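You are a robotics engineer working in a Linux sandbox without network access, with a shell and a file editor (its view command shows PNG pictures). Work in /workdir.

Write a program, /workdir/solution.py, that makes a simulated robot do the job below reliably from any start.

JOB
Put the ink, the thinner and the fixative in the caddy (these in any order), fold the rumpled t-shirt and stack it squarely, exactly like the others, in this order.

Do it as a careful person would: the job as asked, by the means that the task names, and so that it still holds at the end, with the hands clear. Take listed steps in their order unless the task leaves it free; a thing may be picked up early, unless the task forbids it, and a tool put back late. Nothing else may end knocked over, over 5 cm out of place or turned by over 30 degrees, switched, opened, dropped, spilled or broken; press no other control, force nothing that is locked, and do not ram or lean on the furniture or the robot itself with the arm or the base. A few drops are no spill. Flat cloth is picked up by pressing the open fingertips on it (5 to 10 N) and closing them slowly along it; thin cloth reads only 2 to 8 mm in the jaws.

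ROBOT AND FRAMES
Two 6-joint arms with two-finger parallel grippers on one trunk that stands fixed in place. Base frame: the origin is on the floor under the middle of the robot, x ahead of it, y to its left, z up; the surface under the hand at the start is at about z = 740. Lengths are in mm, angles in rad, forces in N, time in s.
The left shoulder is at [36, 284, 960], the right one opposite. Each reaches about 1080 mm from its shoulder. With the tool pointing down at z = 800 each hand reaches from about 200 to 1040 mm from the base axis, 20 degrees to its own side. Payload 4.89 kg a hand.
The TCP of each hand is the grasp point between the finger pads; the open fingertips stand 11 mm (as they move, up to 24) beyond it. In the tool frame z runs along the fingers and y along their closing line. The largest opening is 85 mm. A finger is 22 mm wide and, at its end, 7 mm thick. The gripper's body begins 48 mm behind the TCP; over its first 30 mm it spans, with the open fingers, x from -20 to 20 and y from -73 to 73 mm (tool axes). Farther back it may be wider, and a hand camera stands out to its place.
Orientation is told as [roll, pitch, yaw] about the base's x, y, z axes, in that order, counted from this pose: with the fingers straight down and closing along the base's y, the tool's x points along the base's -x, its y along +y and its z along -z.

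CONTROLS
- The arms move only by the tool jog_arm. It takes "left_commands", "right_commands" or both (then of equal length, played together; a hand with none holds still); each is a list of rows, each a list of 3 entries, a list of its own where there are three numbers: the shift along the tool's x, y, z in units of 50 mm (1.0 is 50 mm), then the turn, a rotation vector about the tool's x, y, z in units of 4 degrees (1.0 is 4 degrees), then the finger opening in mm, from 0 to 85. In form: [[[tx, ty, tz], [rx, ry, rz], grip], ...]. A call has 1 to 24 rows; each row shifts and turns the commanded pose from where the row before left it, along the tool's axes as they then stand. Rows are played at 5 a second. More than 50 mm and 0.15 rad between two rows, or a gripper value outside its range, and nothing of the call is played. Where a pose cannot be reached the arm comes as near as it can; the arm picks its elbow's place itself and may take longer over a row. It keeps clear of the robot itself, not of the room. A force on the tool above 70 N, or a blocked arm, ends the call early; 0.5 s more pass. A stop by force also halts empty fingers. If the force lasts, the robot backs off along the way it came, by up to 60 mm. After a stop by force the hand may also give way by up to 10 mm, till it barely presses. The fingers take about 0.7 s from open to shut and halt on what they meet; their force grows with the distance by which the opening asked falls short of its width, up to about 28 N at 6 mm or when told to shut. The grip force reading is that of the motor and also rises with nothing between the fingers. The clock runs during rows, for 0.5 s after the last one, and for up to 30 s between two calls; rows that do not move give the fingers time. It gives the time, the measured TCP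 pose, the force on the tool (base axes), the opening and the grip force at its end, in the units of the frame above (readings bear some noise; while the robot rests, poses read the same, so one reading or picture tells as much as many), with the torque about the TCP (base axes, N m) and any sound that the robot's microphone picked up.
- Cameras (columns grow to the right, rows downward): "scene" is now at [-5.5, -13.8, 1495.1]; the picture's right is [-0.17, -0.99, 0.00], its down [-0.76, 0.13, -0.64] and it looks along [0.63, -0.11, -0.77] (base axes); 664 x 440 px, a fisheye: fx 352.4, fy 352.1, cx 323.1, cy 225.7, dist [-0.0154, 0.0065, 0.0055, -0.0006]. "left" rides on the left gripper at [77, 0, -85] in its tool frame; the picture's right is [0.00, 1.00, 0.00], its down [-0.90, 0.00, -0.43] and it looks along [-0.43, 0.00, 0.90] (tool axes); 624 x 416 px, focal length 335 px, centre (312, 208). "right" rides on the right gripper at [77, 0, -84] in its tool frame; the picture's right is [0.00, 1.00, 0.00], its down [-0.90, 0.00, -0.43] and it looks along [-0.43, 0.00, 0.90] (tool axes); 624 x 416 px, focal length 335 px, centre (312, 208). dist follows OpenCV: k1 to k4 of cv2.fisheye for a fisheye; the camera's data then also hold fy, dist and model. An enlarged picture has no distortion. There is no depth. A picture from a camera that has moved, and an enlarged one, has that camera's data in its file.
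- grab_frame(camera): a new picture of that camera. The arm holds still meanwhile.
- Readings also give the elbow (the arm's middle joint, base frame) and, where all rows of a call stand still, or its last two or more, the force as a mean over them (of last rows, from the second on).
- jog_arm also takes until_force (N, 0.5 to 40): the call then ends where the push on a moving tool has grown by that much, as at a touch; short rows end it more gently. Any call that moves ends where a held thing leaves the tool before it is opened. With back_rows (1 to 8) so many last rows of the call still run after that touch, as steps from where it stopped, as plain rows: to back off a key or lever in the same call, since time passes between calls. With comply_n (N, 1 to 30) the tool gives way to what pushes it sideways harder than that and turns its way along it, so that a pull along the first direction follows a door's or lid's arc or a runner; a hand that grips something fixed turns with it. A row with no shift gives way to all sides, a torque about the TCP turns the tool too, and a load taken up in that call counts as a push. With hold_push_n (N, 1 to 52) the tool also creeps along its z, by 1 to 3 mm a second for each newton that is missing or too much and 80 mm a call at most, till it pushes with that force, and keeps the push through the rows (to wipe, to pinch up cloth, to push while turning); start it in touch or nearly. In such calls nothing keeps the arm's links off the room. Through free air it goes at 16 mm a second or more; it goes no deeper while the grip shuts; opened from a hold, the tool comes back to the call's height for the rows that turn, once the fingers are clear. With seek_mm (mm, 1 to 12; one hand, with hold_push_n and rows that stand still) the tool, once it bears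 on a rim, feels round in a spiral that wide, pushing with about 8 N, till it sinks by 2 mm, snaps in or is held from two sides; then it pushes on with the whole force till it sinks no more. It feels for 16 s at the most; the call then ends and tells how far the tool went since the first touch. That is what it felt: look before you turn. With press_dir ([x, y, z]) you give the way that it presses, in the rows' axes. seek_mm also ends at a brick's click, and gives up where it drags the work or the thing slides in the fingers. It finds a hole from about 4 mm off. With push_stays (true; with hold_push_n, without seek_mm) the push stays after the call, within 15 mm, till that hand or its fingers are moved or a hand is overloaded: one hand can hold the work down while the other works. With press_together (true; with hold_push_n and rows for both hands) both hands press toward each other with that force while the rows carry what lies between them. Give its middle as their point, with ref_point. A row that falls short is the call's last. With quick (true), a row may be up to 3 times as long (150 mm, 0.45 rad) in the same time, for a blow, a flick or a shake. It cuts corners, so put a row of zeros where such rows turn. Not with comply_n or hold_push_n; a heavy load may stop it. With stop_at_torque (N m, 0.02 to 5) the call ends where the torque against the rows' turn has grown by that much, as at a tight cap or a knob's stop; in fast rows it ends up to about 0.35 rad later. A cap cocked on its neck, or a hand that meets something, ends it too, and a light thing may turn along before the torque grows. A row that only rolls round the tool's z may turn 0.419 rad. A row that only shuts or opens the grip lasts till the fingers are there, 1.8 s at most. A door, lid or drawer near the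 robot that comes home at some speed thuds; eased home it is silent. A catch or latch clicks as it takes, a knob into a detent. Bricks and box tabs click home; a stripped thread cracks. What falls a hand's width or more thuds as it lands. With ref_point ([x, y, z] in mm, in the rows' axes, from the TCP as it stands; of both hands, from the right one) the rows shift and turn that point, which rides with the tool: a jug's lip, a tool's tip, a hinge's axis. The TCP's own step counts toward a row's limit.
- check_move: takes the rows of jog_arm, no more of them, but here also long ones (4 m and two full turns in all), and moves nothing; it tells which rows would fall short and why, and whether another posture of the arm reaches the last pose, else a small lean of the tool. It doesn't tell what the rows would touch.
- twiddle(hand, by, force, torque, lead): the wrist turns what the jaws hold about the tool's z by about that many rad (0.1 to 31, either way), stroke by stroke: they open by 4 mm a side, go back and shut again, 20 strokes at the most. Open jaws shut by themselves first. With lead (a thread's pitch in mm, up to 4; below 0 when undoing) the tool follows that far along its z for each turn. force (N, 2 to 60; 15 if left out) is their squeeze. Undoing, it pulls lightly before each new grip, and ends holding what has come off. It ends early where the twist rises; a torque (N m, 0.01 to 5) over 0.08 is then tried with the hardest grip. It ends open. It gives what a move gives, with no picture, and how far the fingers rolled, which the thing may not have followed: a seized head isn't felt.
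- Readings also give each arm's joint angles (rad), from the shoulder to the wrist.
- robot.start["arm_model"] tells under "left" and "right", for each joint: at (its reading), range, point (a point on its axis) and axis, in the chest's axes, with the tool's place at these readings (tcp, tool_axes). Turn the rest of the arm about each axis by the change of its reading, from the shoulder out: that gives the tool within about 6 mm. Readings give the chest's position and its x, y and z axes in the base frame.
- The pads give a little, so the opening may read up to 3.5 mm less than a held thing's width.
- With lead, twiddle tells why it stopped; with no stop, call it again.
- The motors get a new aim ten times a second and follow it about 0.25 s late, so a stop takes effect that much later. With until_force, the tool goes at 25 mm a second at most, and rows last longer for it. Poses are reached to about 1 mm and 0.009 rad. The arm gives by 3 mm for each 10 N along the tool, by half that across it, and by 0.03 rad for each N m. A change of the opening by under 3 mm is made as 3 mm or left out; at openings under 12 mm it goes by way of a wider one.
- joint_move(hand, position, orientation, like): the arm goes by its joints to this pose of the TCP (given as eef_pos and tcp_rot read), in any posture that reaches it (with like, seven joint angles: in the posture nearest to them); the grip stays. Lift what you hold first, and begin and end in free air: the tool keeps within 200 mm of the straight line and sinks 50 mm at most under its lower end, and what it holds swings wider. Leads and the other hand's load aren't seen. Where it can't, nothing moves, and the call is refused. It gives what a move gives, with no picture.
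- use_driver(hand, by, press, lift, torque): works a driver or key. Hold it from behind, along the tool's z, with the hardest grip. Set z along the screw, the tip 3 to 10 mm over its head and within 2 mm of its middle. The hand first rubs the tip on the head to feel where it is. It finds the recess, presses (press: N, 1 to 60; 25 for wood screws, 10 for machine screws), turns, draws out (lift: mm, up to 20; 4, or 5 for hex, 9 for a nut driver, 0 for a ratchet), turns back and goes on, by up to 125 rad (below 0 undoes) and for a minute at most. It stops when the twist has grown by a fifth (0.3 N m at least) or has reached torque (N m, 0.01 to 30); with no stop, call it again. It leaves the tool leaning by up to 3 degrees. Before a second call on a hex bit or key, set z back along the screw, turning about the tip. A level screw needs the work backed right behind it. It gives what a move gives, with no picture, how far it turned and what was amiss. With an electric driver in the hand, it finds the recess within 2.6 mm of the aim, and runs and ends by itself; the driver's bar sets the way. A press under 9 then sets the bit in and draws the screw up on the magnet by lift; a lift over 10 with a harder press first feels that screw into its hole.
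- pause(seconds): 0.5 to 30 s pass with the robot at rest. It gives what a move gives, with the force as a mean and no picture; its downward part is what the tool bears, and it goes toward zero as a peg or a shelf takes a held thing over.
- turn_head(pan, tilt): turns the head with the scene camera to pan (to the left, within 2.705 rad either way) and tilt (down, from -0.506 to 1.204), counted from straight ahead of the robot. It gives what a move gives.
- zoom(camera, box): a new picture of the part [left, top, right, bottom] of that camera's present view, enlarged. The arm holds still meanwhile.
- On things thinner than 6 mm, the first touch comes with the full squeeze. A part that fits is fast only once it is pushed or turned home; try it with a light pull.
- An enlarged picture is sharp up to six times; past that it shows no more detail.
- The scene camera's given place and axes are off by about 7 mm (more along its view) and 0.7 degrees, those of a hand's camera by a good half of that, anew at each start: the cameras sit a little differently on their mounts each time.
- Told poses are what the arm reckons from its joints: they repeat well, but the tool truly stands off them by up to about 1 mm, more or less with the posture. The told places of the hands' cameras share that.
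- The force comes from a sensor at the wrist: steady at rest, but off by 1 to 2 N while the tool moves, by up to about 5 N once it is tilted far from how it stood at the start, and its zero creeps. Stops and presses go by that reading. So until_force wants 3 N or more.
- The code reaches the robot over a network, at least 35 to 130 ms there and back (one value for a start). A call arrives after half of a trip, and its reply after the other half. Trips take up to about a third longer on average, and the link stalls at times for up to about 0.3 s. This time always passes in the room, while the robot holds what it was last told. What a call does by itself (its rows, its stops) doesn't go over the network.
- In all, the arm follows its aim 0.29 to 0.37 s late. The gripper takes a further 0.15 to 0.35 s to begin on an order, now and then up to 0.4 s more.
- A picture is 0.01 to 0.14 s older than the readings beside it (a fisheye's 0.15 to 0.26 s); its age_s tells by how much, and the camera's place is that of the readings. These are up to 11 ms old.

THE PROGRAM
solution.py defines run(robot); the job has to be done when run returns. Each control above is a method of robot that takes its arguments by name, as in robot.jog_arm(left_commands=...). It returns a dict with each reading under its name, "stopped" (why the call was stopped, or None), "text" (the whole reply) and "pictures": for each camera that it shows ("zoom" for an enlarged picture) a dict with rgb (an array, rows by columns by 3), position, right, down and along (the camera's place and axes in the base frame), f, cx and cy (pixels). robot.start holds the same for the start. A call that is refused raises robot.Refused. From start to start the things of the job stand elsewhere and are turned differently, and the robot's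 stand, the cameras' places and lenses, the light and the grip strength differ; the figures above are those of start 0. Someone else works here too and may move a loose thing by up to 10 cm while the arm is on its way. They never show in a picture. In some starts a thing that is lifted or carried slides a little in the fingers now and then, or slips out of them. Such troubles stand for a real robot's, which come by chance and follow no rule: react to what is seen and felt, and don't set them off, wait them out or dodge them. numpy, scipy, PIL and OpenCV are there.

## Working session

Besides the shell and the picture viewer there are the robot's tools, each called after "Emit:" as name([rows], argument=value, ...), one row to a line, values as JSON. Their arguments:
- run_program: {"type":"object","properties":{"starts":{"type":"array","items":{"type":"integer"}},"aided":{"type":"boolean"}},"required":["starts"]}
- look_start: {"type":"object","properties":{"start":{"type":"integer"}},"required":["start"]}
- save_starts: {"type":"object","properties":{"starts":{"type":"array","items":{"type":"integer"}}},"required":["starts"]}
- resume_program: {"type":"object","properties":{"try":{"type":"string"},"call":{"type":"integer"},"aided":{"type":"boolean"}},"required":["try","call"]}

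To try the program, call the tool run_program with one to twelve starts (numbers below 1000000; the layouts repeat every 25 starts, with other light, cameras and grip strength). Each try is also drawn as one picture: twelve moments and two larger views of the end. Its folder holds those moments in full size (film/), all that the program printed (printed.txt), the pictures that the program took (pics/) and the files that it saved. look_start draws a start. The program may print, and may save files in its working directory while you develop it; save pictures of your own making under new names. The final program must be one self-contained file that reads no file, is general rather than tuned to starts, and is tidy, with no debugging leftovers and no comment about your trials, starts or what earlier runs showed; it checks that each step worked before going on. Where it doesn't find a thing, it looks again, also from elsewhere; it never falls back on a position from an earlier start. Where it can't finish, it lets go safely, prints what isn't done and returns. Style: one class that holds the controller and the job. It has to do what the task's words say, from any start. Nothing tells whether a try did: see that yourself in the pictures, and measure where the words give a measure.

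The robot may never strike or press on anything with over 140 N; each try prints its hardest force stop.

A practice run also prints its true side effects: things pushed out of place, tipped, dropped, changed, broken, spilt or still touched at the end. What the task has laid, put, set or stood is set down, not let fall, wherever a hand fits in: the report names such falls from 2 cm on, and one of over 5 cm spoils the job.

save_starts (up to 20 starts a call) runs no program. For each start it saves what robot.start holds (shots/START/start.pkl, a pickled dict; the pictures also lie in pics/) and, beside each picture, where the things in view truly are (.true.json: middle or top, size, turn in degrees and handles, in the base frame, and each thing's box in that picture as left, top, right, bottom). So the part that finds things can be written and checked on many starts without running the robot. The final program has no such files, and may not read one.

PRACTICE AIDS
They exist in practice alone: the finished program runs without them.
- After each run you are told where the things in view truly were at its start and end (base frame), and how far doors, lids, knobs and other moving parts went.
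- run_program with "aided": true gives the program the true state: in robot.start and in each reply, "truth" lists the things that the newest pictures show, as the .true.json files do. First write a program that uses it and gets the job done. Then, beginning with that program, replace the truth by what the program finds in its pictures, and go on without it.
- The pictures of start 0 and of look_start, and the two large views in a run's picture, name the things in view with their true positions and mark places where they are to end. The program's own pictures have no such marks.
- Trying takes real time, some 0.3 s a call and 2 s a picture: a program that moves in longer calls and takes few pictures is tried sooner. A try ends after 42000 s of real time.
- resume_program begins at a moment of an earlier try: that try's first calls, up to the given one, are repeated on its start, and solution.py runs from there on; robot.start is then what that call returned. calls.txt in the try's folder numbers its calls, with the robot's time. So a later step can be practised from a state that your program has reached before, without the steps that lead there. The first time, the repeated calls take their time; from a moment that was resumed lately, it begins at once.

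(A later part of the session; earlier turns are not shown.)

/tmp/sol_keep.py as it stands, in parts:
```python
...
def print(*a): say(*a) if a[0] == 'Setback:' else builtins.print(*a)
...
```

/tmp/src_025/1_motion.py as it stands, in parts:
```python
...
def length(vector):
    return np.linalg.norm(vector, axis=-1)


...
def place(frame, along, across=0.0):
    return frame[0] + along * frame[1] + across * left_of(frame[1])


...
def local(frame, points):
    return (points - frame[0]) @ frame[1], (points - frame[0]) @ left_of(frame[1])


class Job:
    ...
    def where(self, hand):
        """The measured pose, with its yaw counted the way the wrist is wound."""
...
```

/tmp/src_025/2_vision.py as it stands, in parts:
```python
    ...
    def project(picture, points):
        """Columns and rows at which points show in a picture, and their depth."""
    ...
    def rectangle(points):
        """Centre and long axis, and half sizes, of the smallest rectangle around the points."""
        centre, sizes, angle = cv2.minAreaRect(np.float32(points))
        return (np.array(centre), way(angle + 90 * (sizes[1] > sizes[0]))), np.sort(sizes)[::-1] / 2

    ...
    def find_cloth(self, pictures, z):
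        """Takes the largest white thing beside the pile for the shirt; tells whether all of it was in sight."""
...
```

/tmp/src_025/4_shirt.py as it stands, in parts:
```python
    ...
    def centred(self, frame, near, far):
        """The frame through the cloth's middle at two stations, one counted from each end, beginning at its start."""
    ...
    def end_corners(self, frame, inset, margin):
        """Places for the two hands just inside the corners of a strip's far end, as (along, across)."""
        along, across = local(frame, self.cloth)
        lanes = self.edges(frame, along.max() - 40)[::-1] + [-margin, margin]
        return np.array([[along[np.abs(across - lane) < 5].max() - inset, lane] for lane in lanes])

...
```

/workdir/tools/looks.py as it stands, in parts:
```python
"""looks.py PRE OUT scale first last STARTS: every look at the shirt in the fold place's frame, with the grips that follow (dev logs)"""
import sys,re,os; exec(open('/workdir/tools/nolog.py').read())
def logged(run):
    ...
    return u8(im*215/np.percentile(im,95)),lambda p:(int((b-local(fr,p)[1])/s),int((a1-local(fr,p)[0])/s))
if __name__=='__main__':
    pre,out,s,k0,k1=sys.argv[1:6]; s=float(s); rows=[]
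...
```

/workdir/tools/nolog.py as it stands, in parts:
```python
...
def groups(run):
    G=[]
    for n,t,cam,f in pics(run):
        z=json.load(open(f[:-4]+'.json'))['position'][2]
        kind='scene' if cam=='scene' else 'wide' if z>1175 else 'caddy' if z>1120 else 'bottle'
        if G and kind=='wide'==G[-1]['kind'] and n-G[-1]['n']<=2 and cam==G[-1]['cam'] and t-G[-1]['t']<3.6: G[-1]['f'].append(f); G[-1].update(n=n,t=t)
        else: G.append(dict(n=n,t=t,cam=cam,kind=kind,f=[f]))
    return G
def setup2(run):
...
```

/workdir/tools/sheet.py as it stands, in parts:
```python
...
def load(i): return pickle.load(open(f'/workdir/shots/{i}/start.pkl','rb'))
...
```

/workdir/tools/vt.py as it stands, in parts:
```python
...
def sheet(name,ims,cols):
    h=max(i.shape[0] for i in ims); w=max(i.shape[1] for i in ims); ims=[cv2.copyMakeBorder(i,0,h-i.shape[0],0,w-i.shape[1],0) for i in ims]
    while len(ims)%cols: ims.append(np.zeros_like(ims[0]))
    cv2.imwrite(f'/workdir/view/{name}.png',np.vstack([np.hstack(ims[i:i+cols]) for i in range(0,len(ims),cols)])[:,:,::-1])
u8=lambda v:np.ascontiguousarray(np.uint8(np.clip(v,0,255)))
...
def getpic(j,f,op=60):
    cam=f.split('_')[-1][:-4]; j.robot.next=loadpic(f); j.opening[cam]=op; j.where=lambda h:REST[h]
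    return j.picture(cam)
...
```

```bash
cd /workdir && cat > tools/packs.py <<'E'
"""packs.py PRE OUT scale starts: last strip and packet before stacking (no logs needed)"""
import sys; A_=sys.argv; exec(open('/workdir/tools/nolog.py').read())
def rect(j,P,fr,a0,a1,b,z,s):
    A,B=np.arange(a1,a0,-s),np.arange(b,-b,-s); Q=place(fr,A[:,None,None],B[None,:,None]); Q=np.dstack([Q,np.full(Q.shape[:2],z)]); im=np.zeros(Q.shape,np.float32); best=np.full(Q.shape[:2],1e9)
    for p in P:
        c,r,_=j.project(p,Q); ok=cv2.remap(p['free'],c,r,cv2.INTER_NEAREST)>0; d=np.where(ok,length(Q[...,:2]-p['position'][:2]),1e9); t=d<best; im[t]=cv2.remap(np.float32(p['rgb']),c,r,cv2.INTER_CUBIC)[t]; best=np.minimum(best,d)
    return u8(im*215/np.percentile(im,95))
def packet(run):
    j,G,k=setup2(run); fr=j.pile[0]; near=lambda g:length(np.array(json.load(open(g['f'][1][:-4]+'.json'))['position'][:2])-fr[0])<120
    W=[i for i,g in enumerate(G) if g['kind']=='wide' and len(g['f'])==2 and near(g) and i+1<len(G) and G[i+1]['kind']=='scene' and G[i-1]['kind']=='wide' and i>k+2]
    out=[]
    for i in W:
        S=[getpic(j,f) for f in G[i-2]['f']]; P=[getpic(j,f) for f in G[i-1]['f']]
        j.find_cloth(S,750); (c,ax),h=j.rectangle(j.cloth)
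        j2=j.cloth; j.find_cloth(P,756); ax=ax if (c-j.cloth_centre)@ax>0 else -ax; pk=j.cloth; j.cloth=j2
        f=j.centred((c,ax),90,50); j.find_cloth(P,756); out.append((j,S,P,f,pk,j2))
    return out
if __name__=='__main__':
    ims=[]; s=float(A_[3])
    for st in A_[4:]:
        for j,S,P,f,pk,strip in packet(f'{A_[1]}_start{st}'):
            im=np.vstack([rect(j,S,f,-20,470,135,750,s),rect(j,P,f,-50,250,135,760,s)]); y=int((490+250)/s); cv2.line(im,(0,y),(im.shape[1],y),(0,255,0)); cv2.putText(im,st,(3,14),0,.5,(255,255,0)); ims.append(im)
            al,ac=local(f,pk); print(st,'from',al.min().round(),'to',al.max().round(),'across',ac.min().round(),ac.max().round())
    sheet(A_[2],ims,min(len(ims),int(1900/ims[0].shape[1])))
E
python3 tools/packs.py 026 a 1.0 475 476 477 478 479 480 481 482 483 484 485 486 2>&1 | tail -14
```

```text
475 from 13.0 to 235.0 across -98.0 93.0
476 from 4.0 to 227.0 across -101.0 90.0
478 from 12.0 to 227.0 across -97.0 97.0
479 from 10.0 to 230.0 across -99.0 96.0
480 from 0.0 to 223.0 across -97.0 93.0
481 from -7.0 to 223.0 across -96.0 93.0
482 from 15.0 to 236.0 across -97.0 101.0
483 from 2.0 to 237.0 across -106.0 98.0
484 from 10.0 to 227.0 across -98.0 94.0
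485 from 12.0 to 230.0 across -96.0 89.0
486 from 3.0 to 221.0 across -89.0 91.0
```

View /workdir/view/a.png

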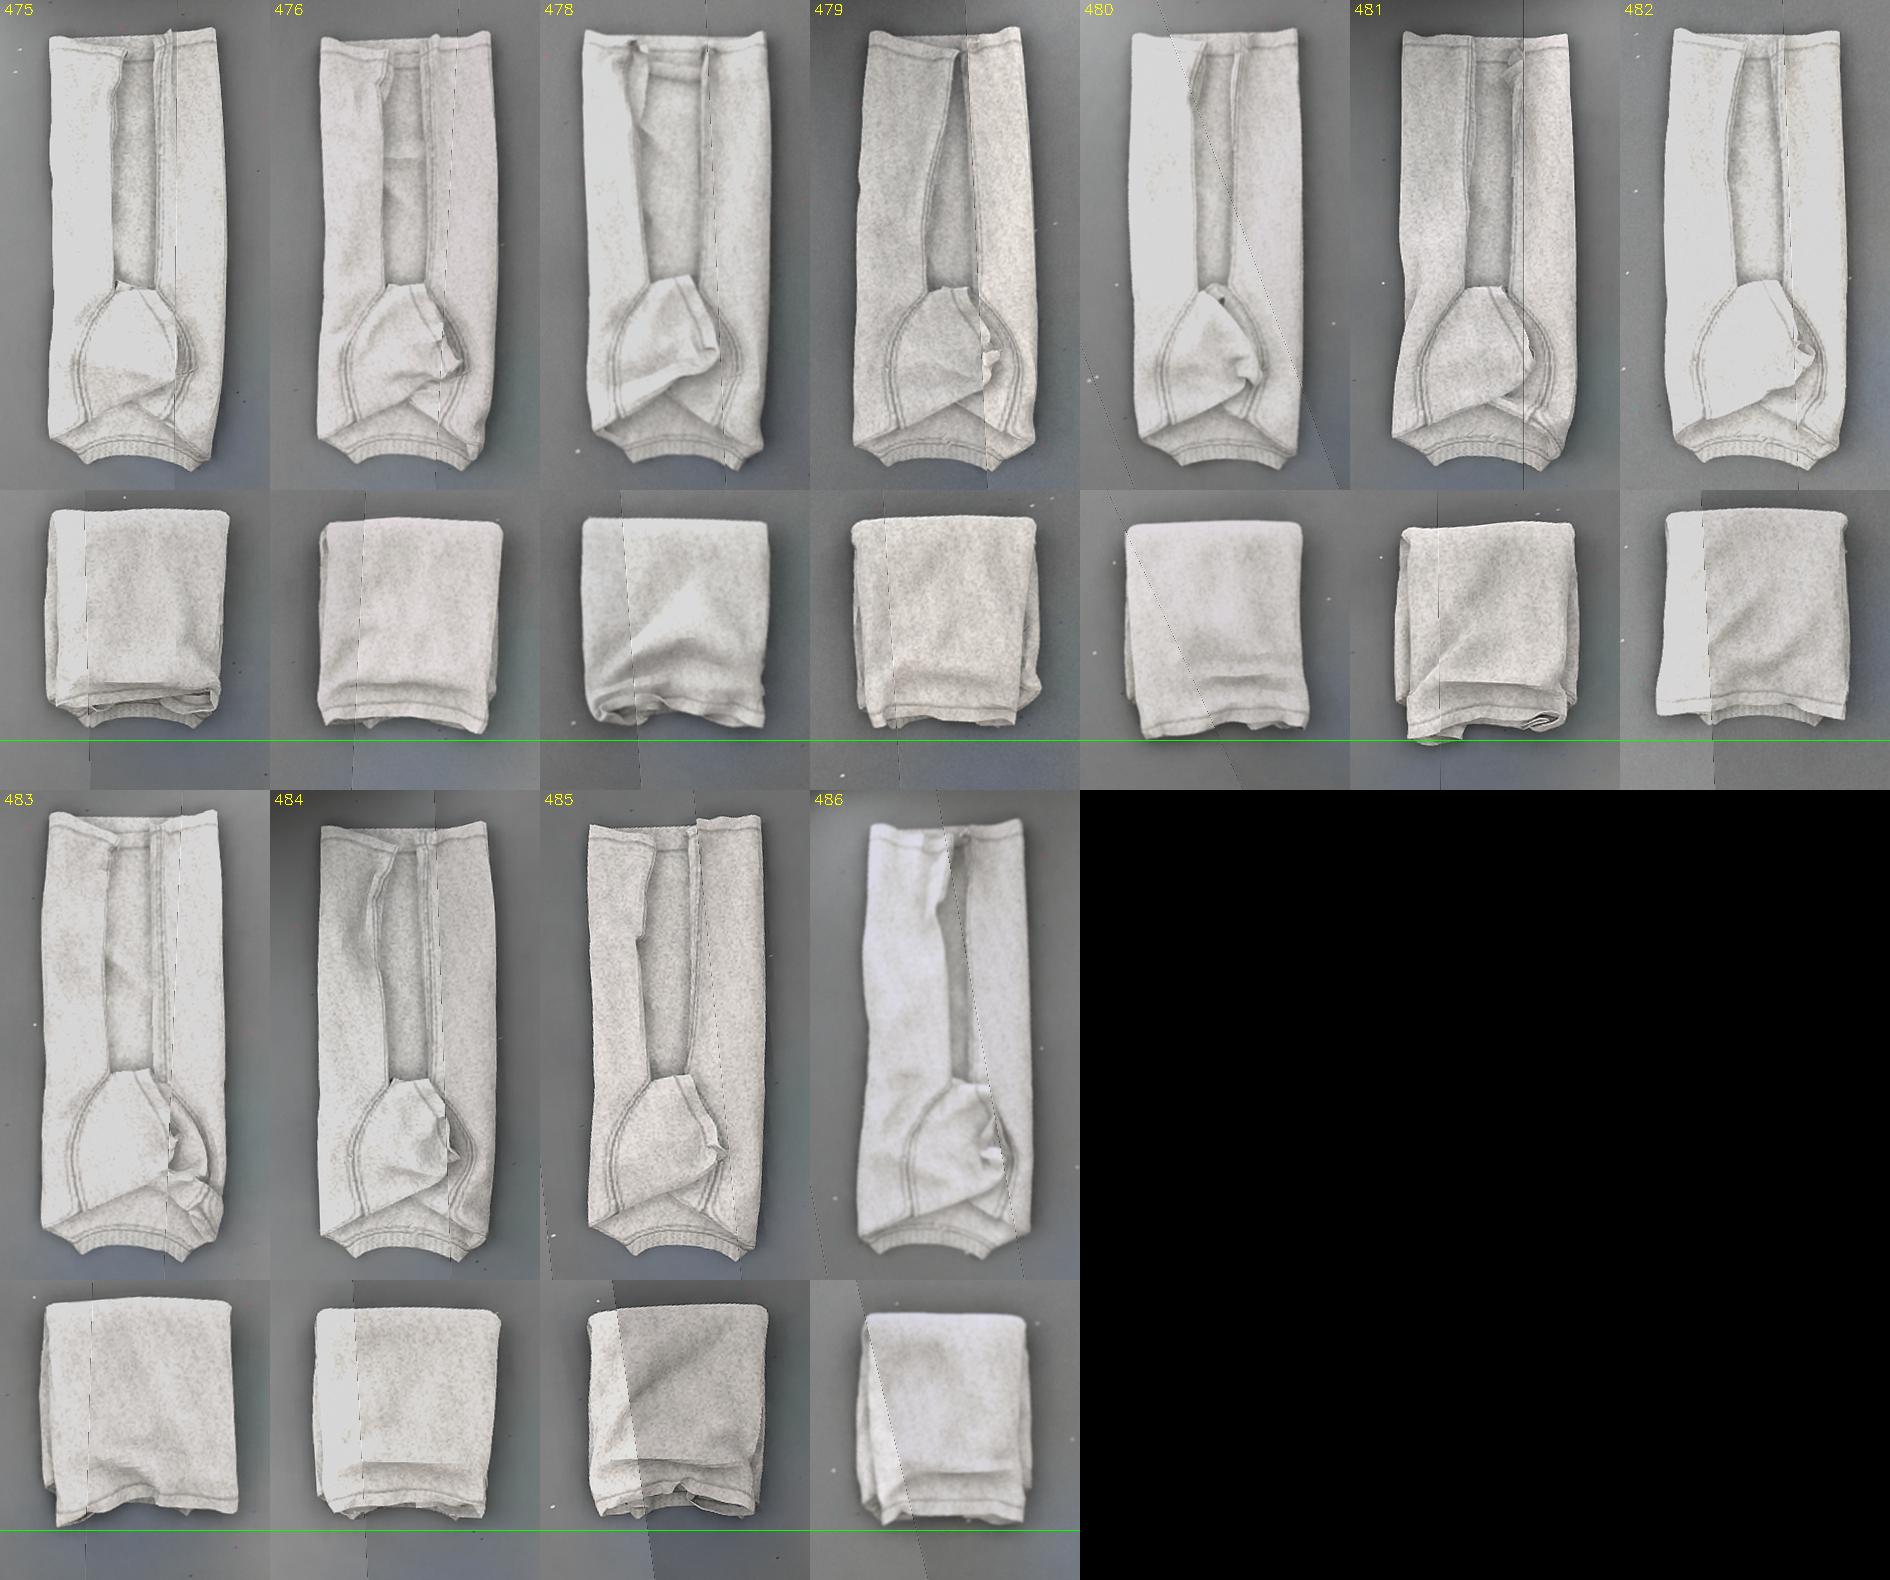

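```bash
cd /workdir && python3 - <<'E'
exec(open('/workdir/tools/nolog.py').read())
j,G,k=setup2('026_start477')
for g in G[k:]: print(g['n'],g['t'],g['kind'],g['cam'],len(g['f']),np.round(json.load(open(g['f'][-1][:-4]+'.json'))['position']))
E
```

```text
57 97.8 wide left 2 [ 510.   25. 1190.]
60 107.7 scene scene 1 [  -6.   -4. 1493.]
64 112.4 wide right 2 [ 860. -330. 1188.]
77 131.2 wide right 3 [ 850. -118. 1187.]
96 178.5 wide left 3 [ 832.  134. 1190.]
114 216.0 wide left 3 [ 784.  118. 1190.]
127 243.8 wide left 3 [ 783.  103. 1190.]
140 263.5 wide left 3 [ 781.   93. 1190.]
153 284.3 wide left 3 [ 781.   95. 1192.]
170 320.9 wide left 4 [ 517.   37. 1190.]
173 325.9 scene scene 1 [  -6.   -4. 1493.]
181 349.5 scene scene 1 [  -6.   -4. 1493.]
183 351.3 scene scene 1 [  -6.   -4. 1493.]
186 358.7 scene scene 1 [  -6.   -4. 1493.]
188 360.4 scene scene 1 [  -6.   -4. 1493.]
197 372.9 wide left 2 [ 518.   38. 1191.]
200 377.8 scene scene 1 [  -6.   -4. 1493.]
202 380.8 caddy right 1 [ 741. -275. 1160.]
```

```bash
cd /workdir && cat > /tmp/p477.py <<'E'
__name__='x'; exec(open('/workdir/tools/packs.py').read())
j,G,k=setup2('026_start477'); g={x['n']:x for x in G}
S=[getpic(j,f) for f in g[153]['f']]; P=[getpic(j,f) for f in g[170]['f'][:2]]
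j.find_cloth(S,750); (c,ax),h=j.rectangle(j.cloth); ax=ax if ax[0]>0 else -ax; f=j.centred((c,ax),90,50); print(f, j.end_corners(f,12,20))
j.find_cloth(P,756); al,ac=local(f,j.cloth); print(al.min(),al.max(),ac.min(),ac.max())
E_=[getpic(j,x) for x in g[197]['f']]
sheet('a',[rect(j,[getpic(j,x) for x in g[140]['f']],f,-50,520,150,750,1),rect(j,S,f,-50,520,150,750,1),rect(j,P,f,-50,250,150,760,.55),rect(j,E_[:1],j.pile[0],-150,150,150,790,.55)],4)
E
python3 /tmp/p477.py
```

```text
(array([677. , 344.5]), array([ 0.6, -0.8])) [[436.5  71.5]
 [433.7 -69.9]]
-8.22047700048751 208.7975754721743 -92.8541110339707 94.54365938743766
```

```bash
cd /workdir && cmp solution.py runs/sol_025.py && echo same && wc -l solution.py && ls runs | tail -20
```

```text
same
1531 solution.py
026_start479
026_start480
026_start481
026_start482
026_start483
026_start484
026_start485
026_start486
sol_011.py
sol_014.py
sol_016.py
sol_017.py
sol_018.py
sol_019.py
sol_020.py
sol_021.py
sol_022.py
sol_023.py
sol_024.py
sol_025.py
```

View /workdir/view/a.png

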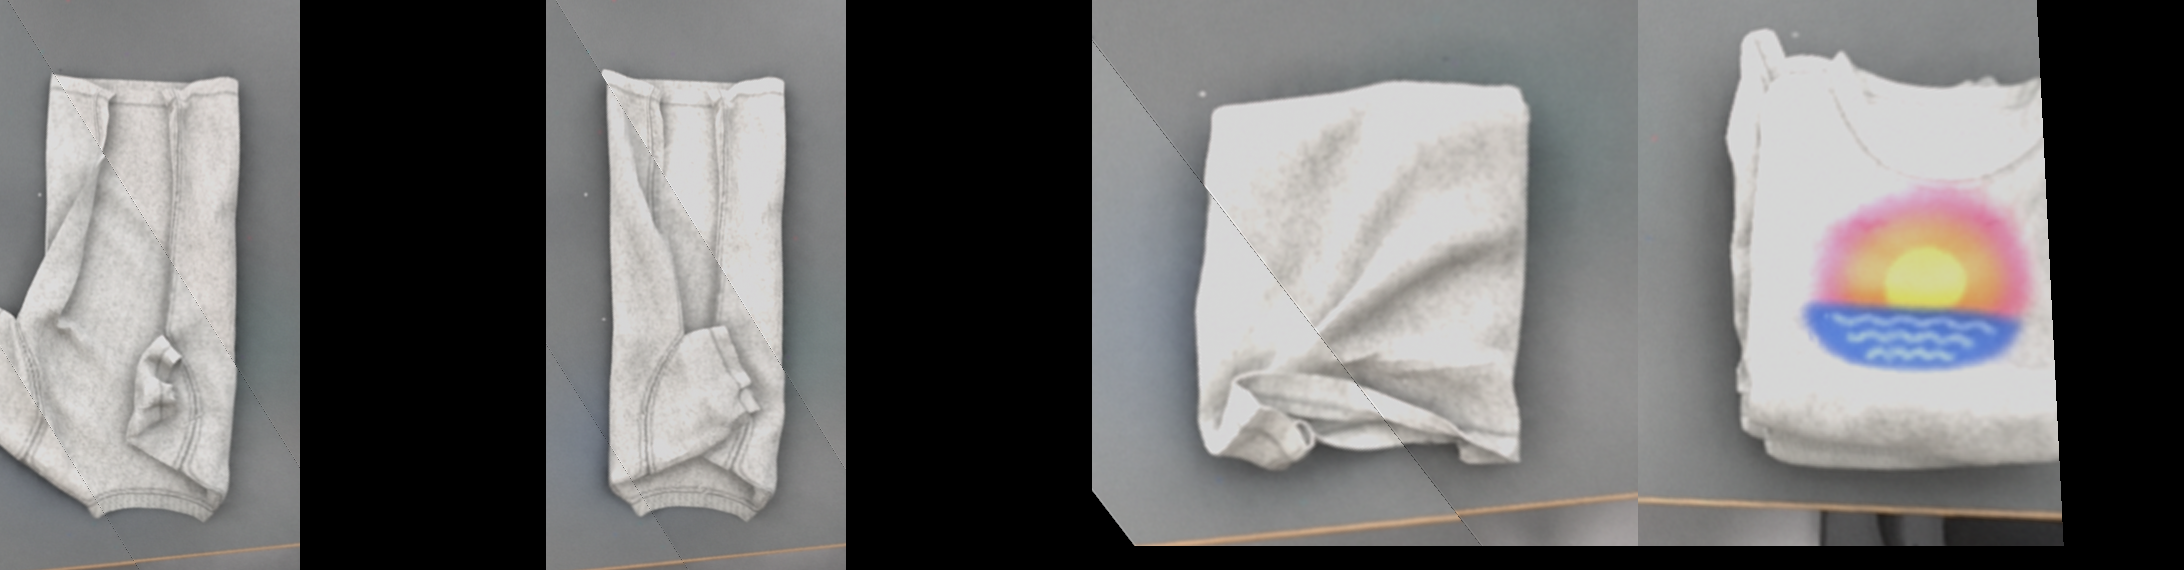

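```bash
cd /workdir && cat src/4_shirt.py | sed -n 1,420p
```

```text
    # ---------------------------------------------------------------- handling cloth

    def tracks(self, waypoints, splay, yaws=None):
        """Tracks through waypoints {hand: (x, y, z) and perhaps a lean}.

        Two hands turn with the line between them, and lean apart by the splay.
        """
        pair = len(waypoints[0]) == 2
        angles = np.unwrap([bearing(at["left"] - at["right"]) if pair else 0 for at in waypoints], period=360)
        yaws = yaws or dict.fromkeys(SIDE, angles[0])
        return {hand: [self.pose(at[hand], at[hand][2], yaws[hand] + angle - angles[0], 0,
                                 np.append(at[hand], [0, 0])[3:5] - pair * SIDE[hand] * splay * way(angle))
                       for at, angle in zip(waypoints, angles)] for hand in waypoints[0]}

    @staticmethod
    def abreast(centre, z, angle, span):
        """A waypoint with the hands a span apart; the left one is at this bearing from the right one."""
        return {hand: np.append(centre + side * span / 2 * way(angle), z) for hand, side in SIDE.items()}

    def swing(self, start, goal, span):
        """Waypoints from one (x, y, z, bearing) of the two hands to another, the span staying the same."""
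        stages = np.linspace(start, goal, int(abs(goal[3] - start[3]) / 20) + 2)[1:]
        return [self.abreast(stage[:2], stage[2], stage[3], span) for stage in stages]

    @staticmethod
    def arcs(starts, goals, end_height, roll=0.0, least_height=32):
        """Waypoints that turn a flap over, the fingers rolling with it by some degrees."""
        def on_arc(start, goal, angle):
            share = (1 - np.cos(angle)) / 2
            height = (end_height + roll / 5) * angle / np.pi + max(0.36 * length(goal - start), least_height) * np.sin(angle)
            return np.array([*start + share * (goal - start), TABLE + height, *share * roll * unit(start - goal)])

        return [{hand: on_arc(starts[hand], goals[hand], angle) for hand in starts}
                for angle in np.linspace(0, np.pi, 7)]

    def options(self, plans, splays=(0,), yaw=None):
        yaws = None if yaw is None else dict.fromkeys(SIDE, yaw)
        return [self.tracks(plan, splay, yaws) for splay in splays for plan in plans]

    def grasp(self, options, twists=(0, -40, 40, 90), opening=36, press=False, least_width=0.6):
        """Pinches the cloth at the start of the tracks that suit the hands best; gives the tracks from there."""
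        tracks = self.best_tracks(options, twists)
        empty = {hand: self.fit(hand, track[0]) for hand, track in tracks.items()}
        self.travel({hand: self.altered(self.backed(pose), opening=opening) for hand, pose in empty.items()})
        for attempt in range(3):
            self.pinch(empty, opening, press or attempt > 0)
            empty = {hand: pose + self.pose(7 * unit(self.cloth_centre - pose[:2]), 0, 0, 0)
                     for hand, pose in empty.items() if self.width(hand) <= max(least_width - attempt, 0.6)}
            if not empty:
                return {hand: track[1:] for hand, track in tracks.items()}
        raise RuntimeError("the pinch doesn't take")

    def pinch(self, poses, opening, press):
        """Sets the open fingertips on the cloth, shuts them along it and lifts a little."""
        def over(pose, height, gap):
            slopes = np.abs(self.axes(pose)[2, :2])
            return self.altered(pose, z=pose[2] + height + slopes @ [11, opening / 2], opening=gap)

        if any(self.opening[hand] != opening for hand in poses):
            self.fingers(poses, opening)
        if not self.move({hand: [over(pose, 30, opening), over(pose, 10 if press else 0, opening)]
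                          for hand, pose in poses.items()}):
            raise RuntimeError("the fingers met something on their way down")
        if press:
            self.fingers(poses, opening, rows=6, hold_push_n=7)
            self.fingers(poses, 0, hold_push_n=7)
        else:
            self.fingers(poses, 0)
        self.move({hand: [self.altered(self.where(hand), z=self.where(hand)[2] + 12)] for hand in poses})

    def holds(self, hand):
        return self.opening[hand] == 0 and self.width(hand) > 0.6

    def carry(self, tracks, step=45.0, needs_all=True):
        """Follows the tracks with the cloth; a stop is passed over as long as the hands that are needed still hold."""
        for _ in range(4):
            hand = next(iter(tracks))
            path = np.array([self.where(hand)] + list(tracks[hand]))[:, :3]
            arrived = self.move(tracks, step)
            if needs_all and not all(map(self.holds, tracks)):
                raise RuntimeError("the cloth slipped out")
            if arrived:
                return
            here = self.where(hand)[:3]
            leg = np.argmin(length(path[:-1] - here) + length(path[1:] - here) - length(np.diff(path, axis=0)))
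            tracks = {hand: track[leg:] for hand, track in tracks.items()}
        raise RuntimeError("an arm is blocked")

    def carry_on(self, waypoints):
        """Carries the cloth from where the hands are through further waypoints."""
        def room(tracks):
            bodies = [[self.body(hand, self.fit(hand, pose)) for pose in track[1:]] for hand, track in tracks.items()]
            return min(20, *map(self.headroom, sum(bodies, [])), *(map(self.gap, *bodies) if len(bodies) == 2 else ()))

        now = {hand: self.where(hand) for hand in waypoints[0]}
        waypoints = [{hand: pose[:3] for hand, pose in now.items()}] + waypoints
        yaws = {hand: pose[5] for hand, pose in now.items()}
        tracks = max((self.tracks(waypoints, splay, yaws) for splay in (0, 12, 24, -12)), key=room)
        self.carry({hand: track[1:] for hand, track in tracks.items()})

    def let_go(self, hands, opening=32):
        """Opens the fingers and draws them back."""
        if any(self.opening[hand] != opening for hand in hands):
            self.fingers(hands, opening)
        self.move({hand: [self.backed(self.where(hand))] for hand in hands})

    def brush_off(self, direction, opening):
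        """Lets go of a cloth that lies in a direction from both hands.

        As far as the arms have room, the fingers first point along the cloth, then open and brush its end flat.
        """
        for roll, stroke in itertools.product((30, 18, 0), (BRUSH, 0)):
            steps = [self.pose(-shift * direction, 0, 0, 0, roll * direction) for shift in (0, stroke)]
            stages = [{hand: self.fit(hand, self.where(hand) + step) for hand in SIDE} for step in steps]
            stages.append({hand: self.fit(hand, self.backed(pose)) for hand, pose in stages[1].items()})
            headroom = min(self.headroom(self.body(hand, poses[hand])) for poses in stages for hand in SIDE)
            if min(*map(self.clearance, stages), 2 * headroom) > 25:
                self.carry({hand: [pose] for hand, pose in stages[0].items()})
                self.fingers(SIDE, opening)
                self.move({hand: [self.altered(pose, opening=opening)] for hand, pose in stages[1].items()}, 15)
                break
        self.let_go(SIDE, opening)

    def room_at(self, points):
        """How far points on the table are from its edges and from the things on it."""
        depth, sideways = local(self.table, points)
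        return np.min([depth, TABLE_DEPTH - 30 - depth, sideways - 20,
                       self.off_box(self.boxes["pile"], points), self.off_box(self.boxes["caddy"], points) - 15], axis=0)

    def work_place(self, outline, stages, angles):
        """The frame on the free table that takes a shape and suits the hands best for the work on it.

        The outline lists (along, half width) in rising order. A stage is the splays that it allows and the plans by
        which it can be done, with their waypoints given in the frame.
        """
        origins, axes = GRID[50:500:7, 200:800:7].reshape(-1, 2), way(np.array(angles, float))
        frames = origins[None], axes[:, None]
        stations, halves = np.transpose(outline)
        room_map, room = self.room_at(GRID), np.inf
        for along in np.union1d(stations, np.arange(stations[0], stations[-1], 50)):
            for across in np.interp(along, stations, halves) * np.linspace(-1, 1, 7):
                cells = np.int32((place(frames, along, across) - GRID[0, 0]) / CELL)
                room = np.minimum(room, room_map[tuple(np.clip(cells, 0, np.array(room_map.shape) - 1).T)].T)

        def lean(plan):
            return np.max([self.lean_needed(hand, place(frames, along, across), z) * (1 if z < HOVER else 0.5)
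                           for at in plan for hand, (along, across, z) in at.items()], axis=0)

        def hands_room(frame, splays, plans):
            plans = [[{hand: np.append(place(frame, *point[:2]), point[2]) for hand, point in at.items()}
                      for at in plan] for plan in plans]
            return self.choose(self.options(plans, splays, bearing(frame[1]) if len(plans[0][0]) == 1 else None))[1]

        leans = np.array([np.min([lean(plan) for plan in plans], axis=0) for _, plans in stages])
        cost = leans.max(0) + leans.mean(0) + np.interp(room, (-60, -10, 12, 60), (3000, 50, 7, 0))
        cost += 0.03 * np.abs(np.array(angles) - np.mean(angles))[:, None]
        cramp, tried = np.zeros_like(cost), {}
        while len(tried) < 120:
            angle, origin = np.unravel_index((cost + cramp).argmin(), cost.shape)
            if (angle, origin) in tried:
                break
            lack = 28 - min(28, *(hands_room((origins[origin], axes[angle]), *stage) for stage in stages))
            distance = length(origins - origins[origin]) + 250 * length(axes - axes[angle])[:, None]
            cramp = np.maximum(cramp, 1.5 * (lack - 0.6 * distance))
            tried[angle, origin] = cost[angle, origin] + 1.5 * lack
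        angle, origin = min(tried, key=tried.get)
        return origins[origin], axes[angle]

    @staticmethod
    def level(*places):
        """A plan with the hands side by side in a frame, from places (along, half span, height)."""
        return [{hand: (along, side * half, TABLE + height) for hand, side in SIDE.items()}
                for along, half, height in places]

    def fold_place(self):
        """Where the shirt is to lie flat, from its collar toward its hem."""
        stages = [((0, 24), [self.level((-66, 145, 540), (416, 145, 7))]),
                  ((22, 30), [self.level((424, 62, 0), (56, 62, 27))])]
        for side, (along, start, goal) in itertools.product((1, -1), ((120, 208, -10), (430, 140, 43))):
            flap = (along, side * start, TABLE), (along, side * goal, TABLE + 20)
            stages.append(((0,), [[{hand: point} for point in flap] for hand in SIDE]))
        return self.work_place([(-25, 55), *SHIRT], stages, range(-90, 31, 5))

    def sleeves_place(self):
        """Where the shirt is laid by its sleeves: the frame between the hands as they let go."""
        stages = [((0,), [self.level((-367, 235, 490), (0, 235, 7))]), ((0, 24), [self.level((-290, 145, 0))])]
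        return self.work_place([(-340, 170), (-130, 170), (-80, 235), (20, 235)], stages, range(-70, 21, 10))

    @staticmethod
    def lay_profile(hang):
        """How far short of their goal and how high the hands are as they lay cloth that hangs this far."""
        return (hang + 42, TABLE + hang + 37), (hang + 30, TABLE + hang + 7), (45, TABLE + 22), (0, TABLE + 16)

    def spread(self, points, by_hem, fold_place):
        """Lifts the shirt by two points, pulls it taut and lays it down, dragging it flat.

        Held by the hem it is laid in the fold place, else where there is most room.
        Gives the frame of the lay (between the hands, the way they went) and where the hands let go.
        """
        centre, span = (points["left"] + points["right"]) / 2, length(points["left"] - points["right"])
        angle = 90 + wrap(bearing(points["left"] - points["right"]) - 90)
        lays = {True: ((place(fold_place, 416), fold_place[1]), 440), False: (self.sleeves_place(), 325)}
        frame, hang = lays[by_hem]
        top, turned = TABLE + (540 if by_hem else 490), np.clip(angle, 55, 120)
        spots = centre + np.concatenate([radius * way(np.arange(0, 360, 15.0)) for radius in (90, 190)])
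        cost = 0.2 * length(spots - place(frame, -hang))
        cost += np.maximum(130 - np.minimum(self.room_at(spots), self.room_at((centre + spots) / 2)), 0)
        for hand, side in SIDE.items():
            cost += self.lean_needed(hand, spots + side * span / 2 * way(turned), top)
            cost += np.maximum(local(self.table, spots + side * 270 * way(turned))[0] - TABLE_DEPTH + 130, 0)
        stage = [*spots[cost.argmin()], top, turned]

        def lifting(share):
            low = [*centre + share * (stage[:2] - centre), TABLE + 110, angle + share * (turned - angle)]
            return ([self.abreast(centre, TABLE, angle, span), self.abreast(np.array(low[:2]), *low[2:], span)]
                    + self.swing(low, stage, span))

        def laying(frame, hang, span):
            turned = bearing(frame[1]) + 90
            profile = self.lay_profile(hang)
            return (self.swing(stage, [*place(frame, -profile[0][0]), stage[2], turned], span)
                    + [self.abreast(place(frame, -short), z, turned, span) for short, z in profile])

        lay, twists = laying(frame, hang, 290 if by_hem else 410), (0, -40, 40)
        options = self.options([lifting(0) + lay], (0, 12, 24))
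        if self.choose(options, twists)[1] < 8:
            options = self.options([lifting(share) + lay for share in (0, 0.5, 0.9)], (0, 12, 24, -14))
        self.carry({hand: track[:-len(lay)] for hand, track in self.grasp(options, twists).items()})
        span = self.pull_taut(stage)
        frame, hang = lays[by_hem and span < 345]
        self.carry_on([self.abreast(np.array(stage[:2]), stage[2], stage[3], span)] + laying(frame, hang, span))
        ends = [self.where(hand)[:2] for hand in SIDE]
        self.brush_off(-frame[1], 50)
        return frame, ends

    def pull_taut(self, stage):
        """Draws the hands apart till the cloth pulls; gives the span at which it is just slack."""
        goal = self.abreast(np.array(stage[:2]), stage[2], stage[3], 540)
        self.move({hand: [np.append(goal[hand], self.where(hand)[3:])] for hand in SIDE}, until_force=3)
        if not all(map(self.holds, SIDE)):
            raise RuntimeError("the cloth slipped out")
        return length(self.where("left")[:2] - self.where("right")[:2]) - 22

    def trail(self, hand):
        """Lays the shirt, which hangs from one hand, out on the free table, with an end toward each hand."""
        other = next(iter(SIDE.keys() - {hand}))
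        path = [(-400, 0, TABLE + 540), (-30, 0, TABLE + 40), (0, 0, TABLE + 7)]
        ends = [[dict(zip(SIDE, pair))] for pair in itertools.permutations([(0, 0, TABLE), (-420, 0, TABLE)])]
        stages = [((0,), [[{hand: point} for point in path]]), ((0,), ends)]
        frame = self.work_place([(-470, 110), (-260, 150), (30, 70)], stages, SIDE[hand] * np.arange(45, 136, 15))
        self.move({other: [self.altered(self.where(other), z=max(self.where(other)[2], HOVER), opening=36)]})
        now = self.where(hand)
        self.travel({hand: self.altered(now, z=max(now[2], HOVER))})
        self.carry_on([{hand: np.append(now[:2], TABLE + 540)}]
                      + [{hand: np.append(place(frame, along), z)} for along, _, z in path])
        self.let_go([hand])

    def move_clear(self, point, z, yaw):
        """Takes the shirt at one point, with the hand that suits it, and trails it out."""
        plans = [[{hand: np.append(point, z)}] for hand in SIDE]
        self.trail(*self.grasp(self.options(plans, yaw=yaw), press=z > TABLE))

    def start_afresh(self):
        """Moves the shirt clear by the corner that is easiest to take; if it isn't on the table, it is on the pile."""
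        if self.cloth_centre is None:
            return self.take_off_pile()
        corners = self.corners()
        lean = np.min([self.lean_needed(hand, corners, TABLE) for hand in SIDE], axis=0)
        ease = np.minimum(self.room_at(corners), 120) - 3 * lean + 0.2 * length(corners - self.cloth_centre)
        outward = unit(corners[ease.argmax()] - self.cloth_centre)
        point = self.grip_point(-length(self.cloth - corners[ease.argmax()]), left_of(outward))
        self.move_clear(point, TABLE, bearing(outward))

    def fetch(self, point, needy):
        """Draws a corner of the shirt toward the hand that is to take it; gives its new place."""
        hand = min(SIDE, key=lambda hand: length(point - BASE[hand]))
        goals = point + 170 * way(np.arange(0, 360, 10.0))
        room = np.minimum(self.room_at(goals), self.room_at((goals + point) / 2))
        cost = length(goals - BASE[needy]) + 4 * np.maximum(70 - room, 0) + self.lean_needed(hand, goals, TABLE)
        goal = goals[cost.argmin()]
        options = self.options([self.arcs({hand: point}, {hand: goal}, 8)], yaw=bearing(point - self.cloth_centre))
        self.carry(self.grasp(options), 35)
        self.let_go([hand])
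        return goal

    # ---------------------------------------------------------------- spreading the shirt

    def look_at_shirt(self, guess=None, offsets=WIDE, height=6):
        """Takes the shirt's outline from above, starting where it is thought to be."""
        for attempt in range(5):
            if guess is None:
                self.find_cloth(self.overview(PANS[attempt % 3]), TABLE)
                if self.cloth_centre is None:
                    continue
                guess = 0.96 * self.cloth_centre
                offsets = NARROW if np.ptp(self.cloth, axis=0).max() < 340 and not attempt else WIDE
            if self.find_cloth(self.survey(guess, 450, offsets), TABLE + height):
                return
            guess, offsets = self.cloth_centre, WIDE
        raise RuntimeError("the t-shirt is not in sight")

    def grip_point(self, scores, closing):
        """The point of the cloth with the best score at which both fingertips come down on cloth."""
        crowded = np.maximum(55 - self.off_box(self.boxes["bottles"], self.cloth), 0)
        points = self.cloth[np.argsort(1.5 * crowded - scores)[:2500]]
        good = np.all([self.on_cloth(place((points, closing), along, across))
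                       for along in (-14, 14) for across in (-7, 7)], axis=0)
        good &= np.min([self.off_box(box, points) for box in self.boxes.values()], axis=0) > 18
        if not good.any():
            raise RuntimeError("no place for a pinch")
        return points[good][:6].mean(0)

    def grip_points(self, corners):
        """Places for a pinch at two corners of the outline, the fingers closing across the line between them."""
        closing = left_of(unit(corners[0] - corners[1]))
        return [self.grip_point(-length(self.cloth - corner), closing) for corner in corners]

    def corners(self):
        hull = cv2.convexHull(np.float32(self.outline))
        return np.float64(cv2.approxPolyDP(hull, 4, True)[:, 0])

    def find_hem(self, last_lay):
        """The corners of a straight edge that is as wide as the body and has square ends, the left one first."""
        best, best_fault = None, 1.0
        for first, second in itertools.permutations(self.corners(), 2):
            half = length(first - second) / 2
            frame = (first + second) / 2, -left_of(unit(first - second))
            along, across = local(frame, self.cloth)
            if not 128 < half < 172 or along.max() > 32:
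                continue
            inside = place(frame, np.arange(-130, -14, 10)[:, None, None], np.linspace(-1, 1, 25)[:, None] * (half - 15))
            spill = ((along > -100) & (np.abs(across) > half + 25)).sum() * CELL ** 2
            fault = (1 - self.on_cloth(inside).mean()) / 0.15 + spill / 2500 + along.max() / 100 + abs(half - 155) / 100
            if last_lay:
                fault += 0.3 * (1 - frame[1] @ last_lay[0][1] * (1 if last_lay[2] else -1))
            if fault < best_fault:
                best, best_fault = [first, second], fault
        return best

    def edges(self, frame, along):
        """Where the cloth's right and left edges are at a station of the frame."""
        stations, across = local(frame, self.cloth)
        band = across[np.abs(stations - along) < 6]
        if not band.size:
            raise RuntimeError("the t-shirt isn't lying as it should")
        return np.array([band.min(), band.max()])

    def centred(self, frame, near, far):
        """The frame through the cloth's middle at two stations, one counted from each end, beginning at its start."""
        for _ in range(2):
            along = local(frame, self.cloth)[0]
            first, last = (place(frame, station, self.edges(frame, station).mean())
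                           for station in (along.min() + near, along.max() - far))
            frame = first, unit(last - first)
        return place(frame, local(frame, self.cloth)[0].min()), frame[1]

    def flat_frame(self, hem):
        """The shirt's frame, from the collar toward the hem, if it lies flat all the way; else None."""
        frame = self.centred(((hem[0] + hem[1]) / 2, -left_of(unit(hem[0] - hem[1]))), 28, 45)
        along, across = local(frame, self.cloth)
        body = [place(frame, a, b) for a in range(35, 400, 12) for b in np.linspace(-1, 1, 21) * min(a + 40, 135)]
        flat = 415 < along.max() < 480 and np.abs(across).max() < 270 and self.on_cloth(np.array(body)).mean() > 0.97
        return frame if flat else None

    def flatten(self):
        """Lifts and lays the shirt until it lies flat on its face in the fold place; gives its frame."""
        guess = last_lay = None
        failures = 0
        fold_place = self.fold_place()
        for _ in range(24):
            self.check_time(needed=200)
            try:
                if failures > 1:
                    guess, last_lay, failures = None, None, 0
                    self.start_afresh()
                self.look_at_shirt(guess)
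                hem = self.find_hem(last_lay)
                frame = hem and self.flat_frame(hem)
                if last_lay and last_lay[2] and frame and not self.face_up and frame[1] @ fold_place[1] > 0.93 and (
                        length(place(frame, 220) - place(fold_place, 220)) < 80):
                    return frame
                pairs, by_hem = self.next_grips(hem, frame, last_lay)
                guess, last_lay = self.lay_again(pairs[failures], by_hem, fold_place)
                failures = 0
            except self.setbacks as setback:
                failures += 1
                if self.recover(setback):
                    guess, last_lay, failures = None, None, 0
        raise RuntimeError("the t-shirt doesn't come flat")

    def next_grips(self, hem, flat_frame, last_lay):
        """Two pairs of corners for the left and the right hand, the better one first, and whether they are the hem's.

        A shirt that would take crossed hands to end on its face is turned by one of its sides. A hem that was
        just held without bringing it flat is doubled, and is shaken out from the other end.
        """
        if not hem:
            pair = self.far_corners(last_lay)
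        elif not flat_frame and last_lay and last_lay[2] and length(np.mean(hem, axis=0) - last_lay[0][0]) < 80:
            pair = self.trailing_corners(last_lay[0])
        else:
            pair = hem[::-1] if self.face_up else hem
            if self.awkwardness(pair) < self.awkwardness(pair[::-1]) + 100:
                return [pair, pair[::-1]], True
            if flat_frame:
                return sorted(zip(self.trailing_corners(flat_frame), hem), key=self.awkwardness), False
            return [pair[::-1], pair], True
        return sorted((pair, pair[::-1]), key=self.awkwardness), False

    def lay_again(self, corners, by_hem, fold_place):
        """Spreads the shirt by two corners, or first draws one into reach; gives where it then lies, and the lay.

        A lay is its frame, where the hands let go, and whether they held the hem.
        """
        points = dict(zip(SIDE, self.grip_points(corners)))
        needy = max(SIDE, key=lambda hand: length(points[hand] - BASE[hand]))
        if length(points[needy] - BASE[needy]) > (1060 if by_hem else 1010):
            return (self.cloth_centre + self.fetch(points[needy], needy)) / 2, None
        frame, ends = self.spread(points, by_hem, fold_place)
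        by_hem = by_hem and length(ends[0] - ends[1]) <= 345
```

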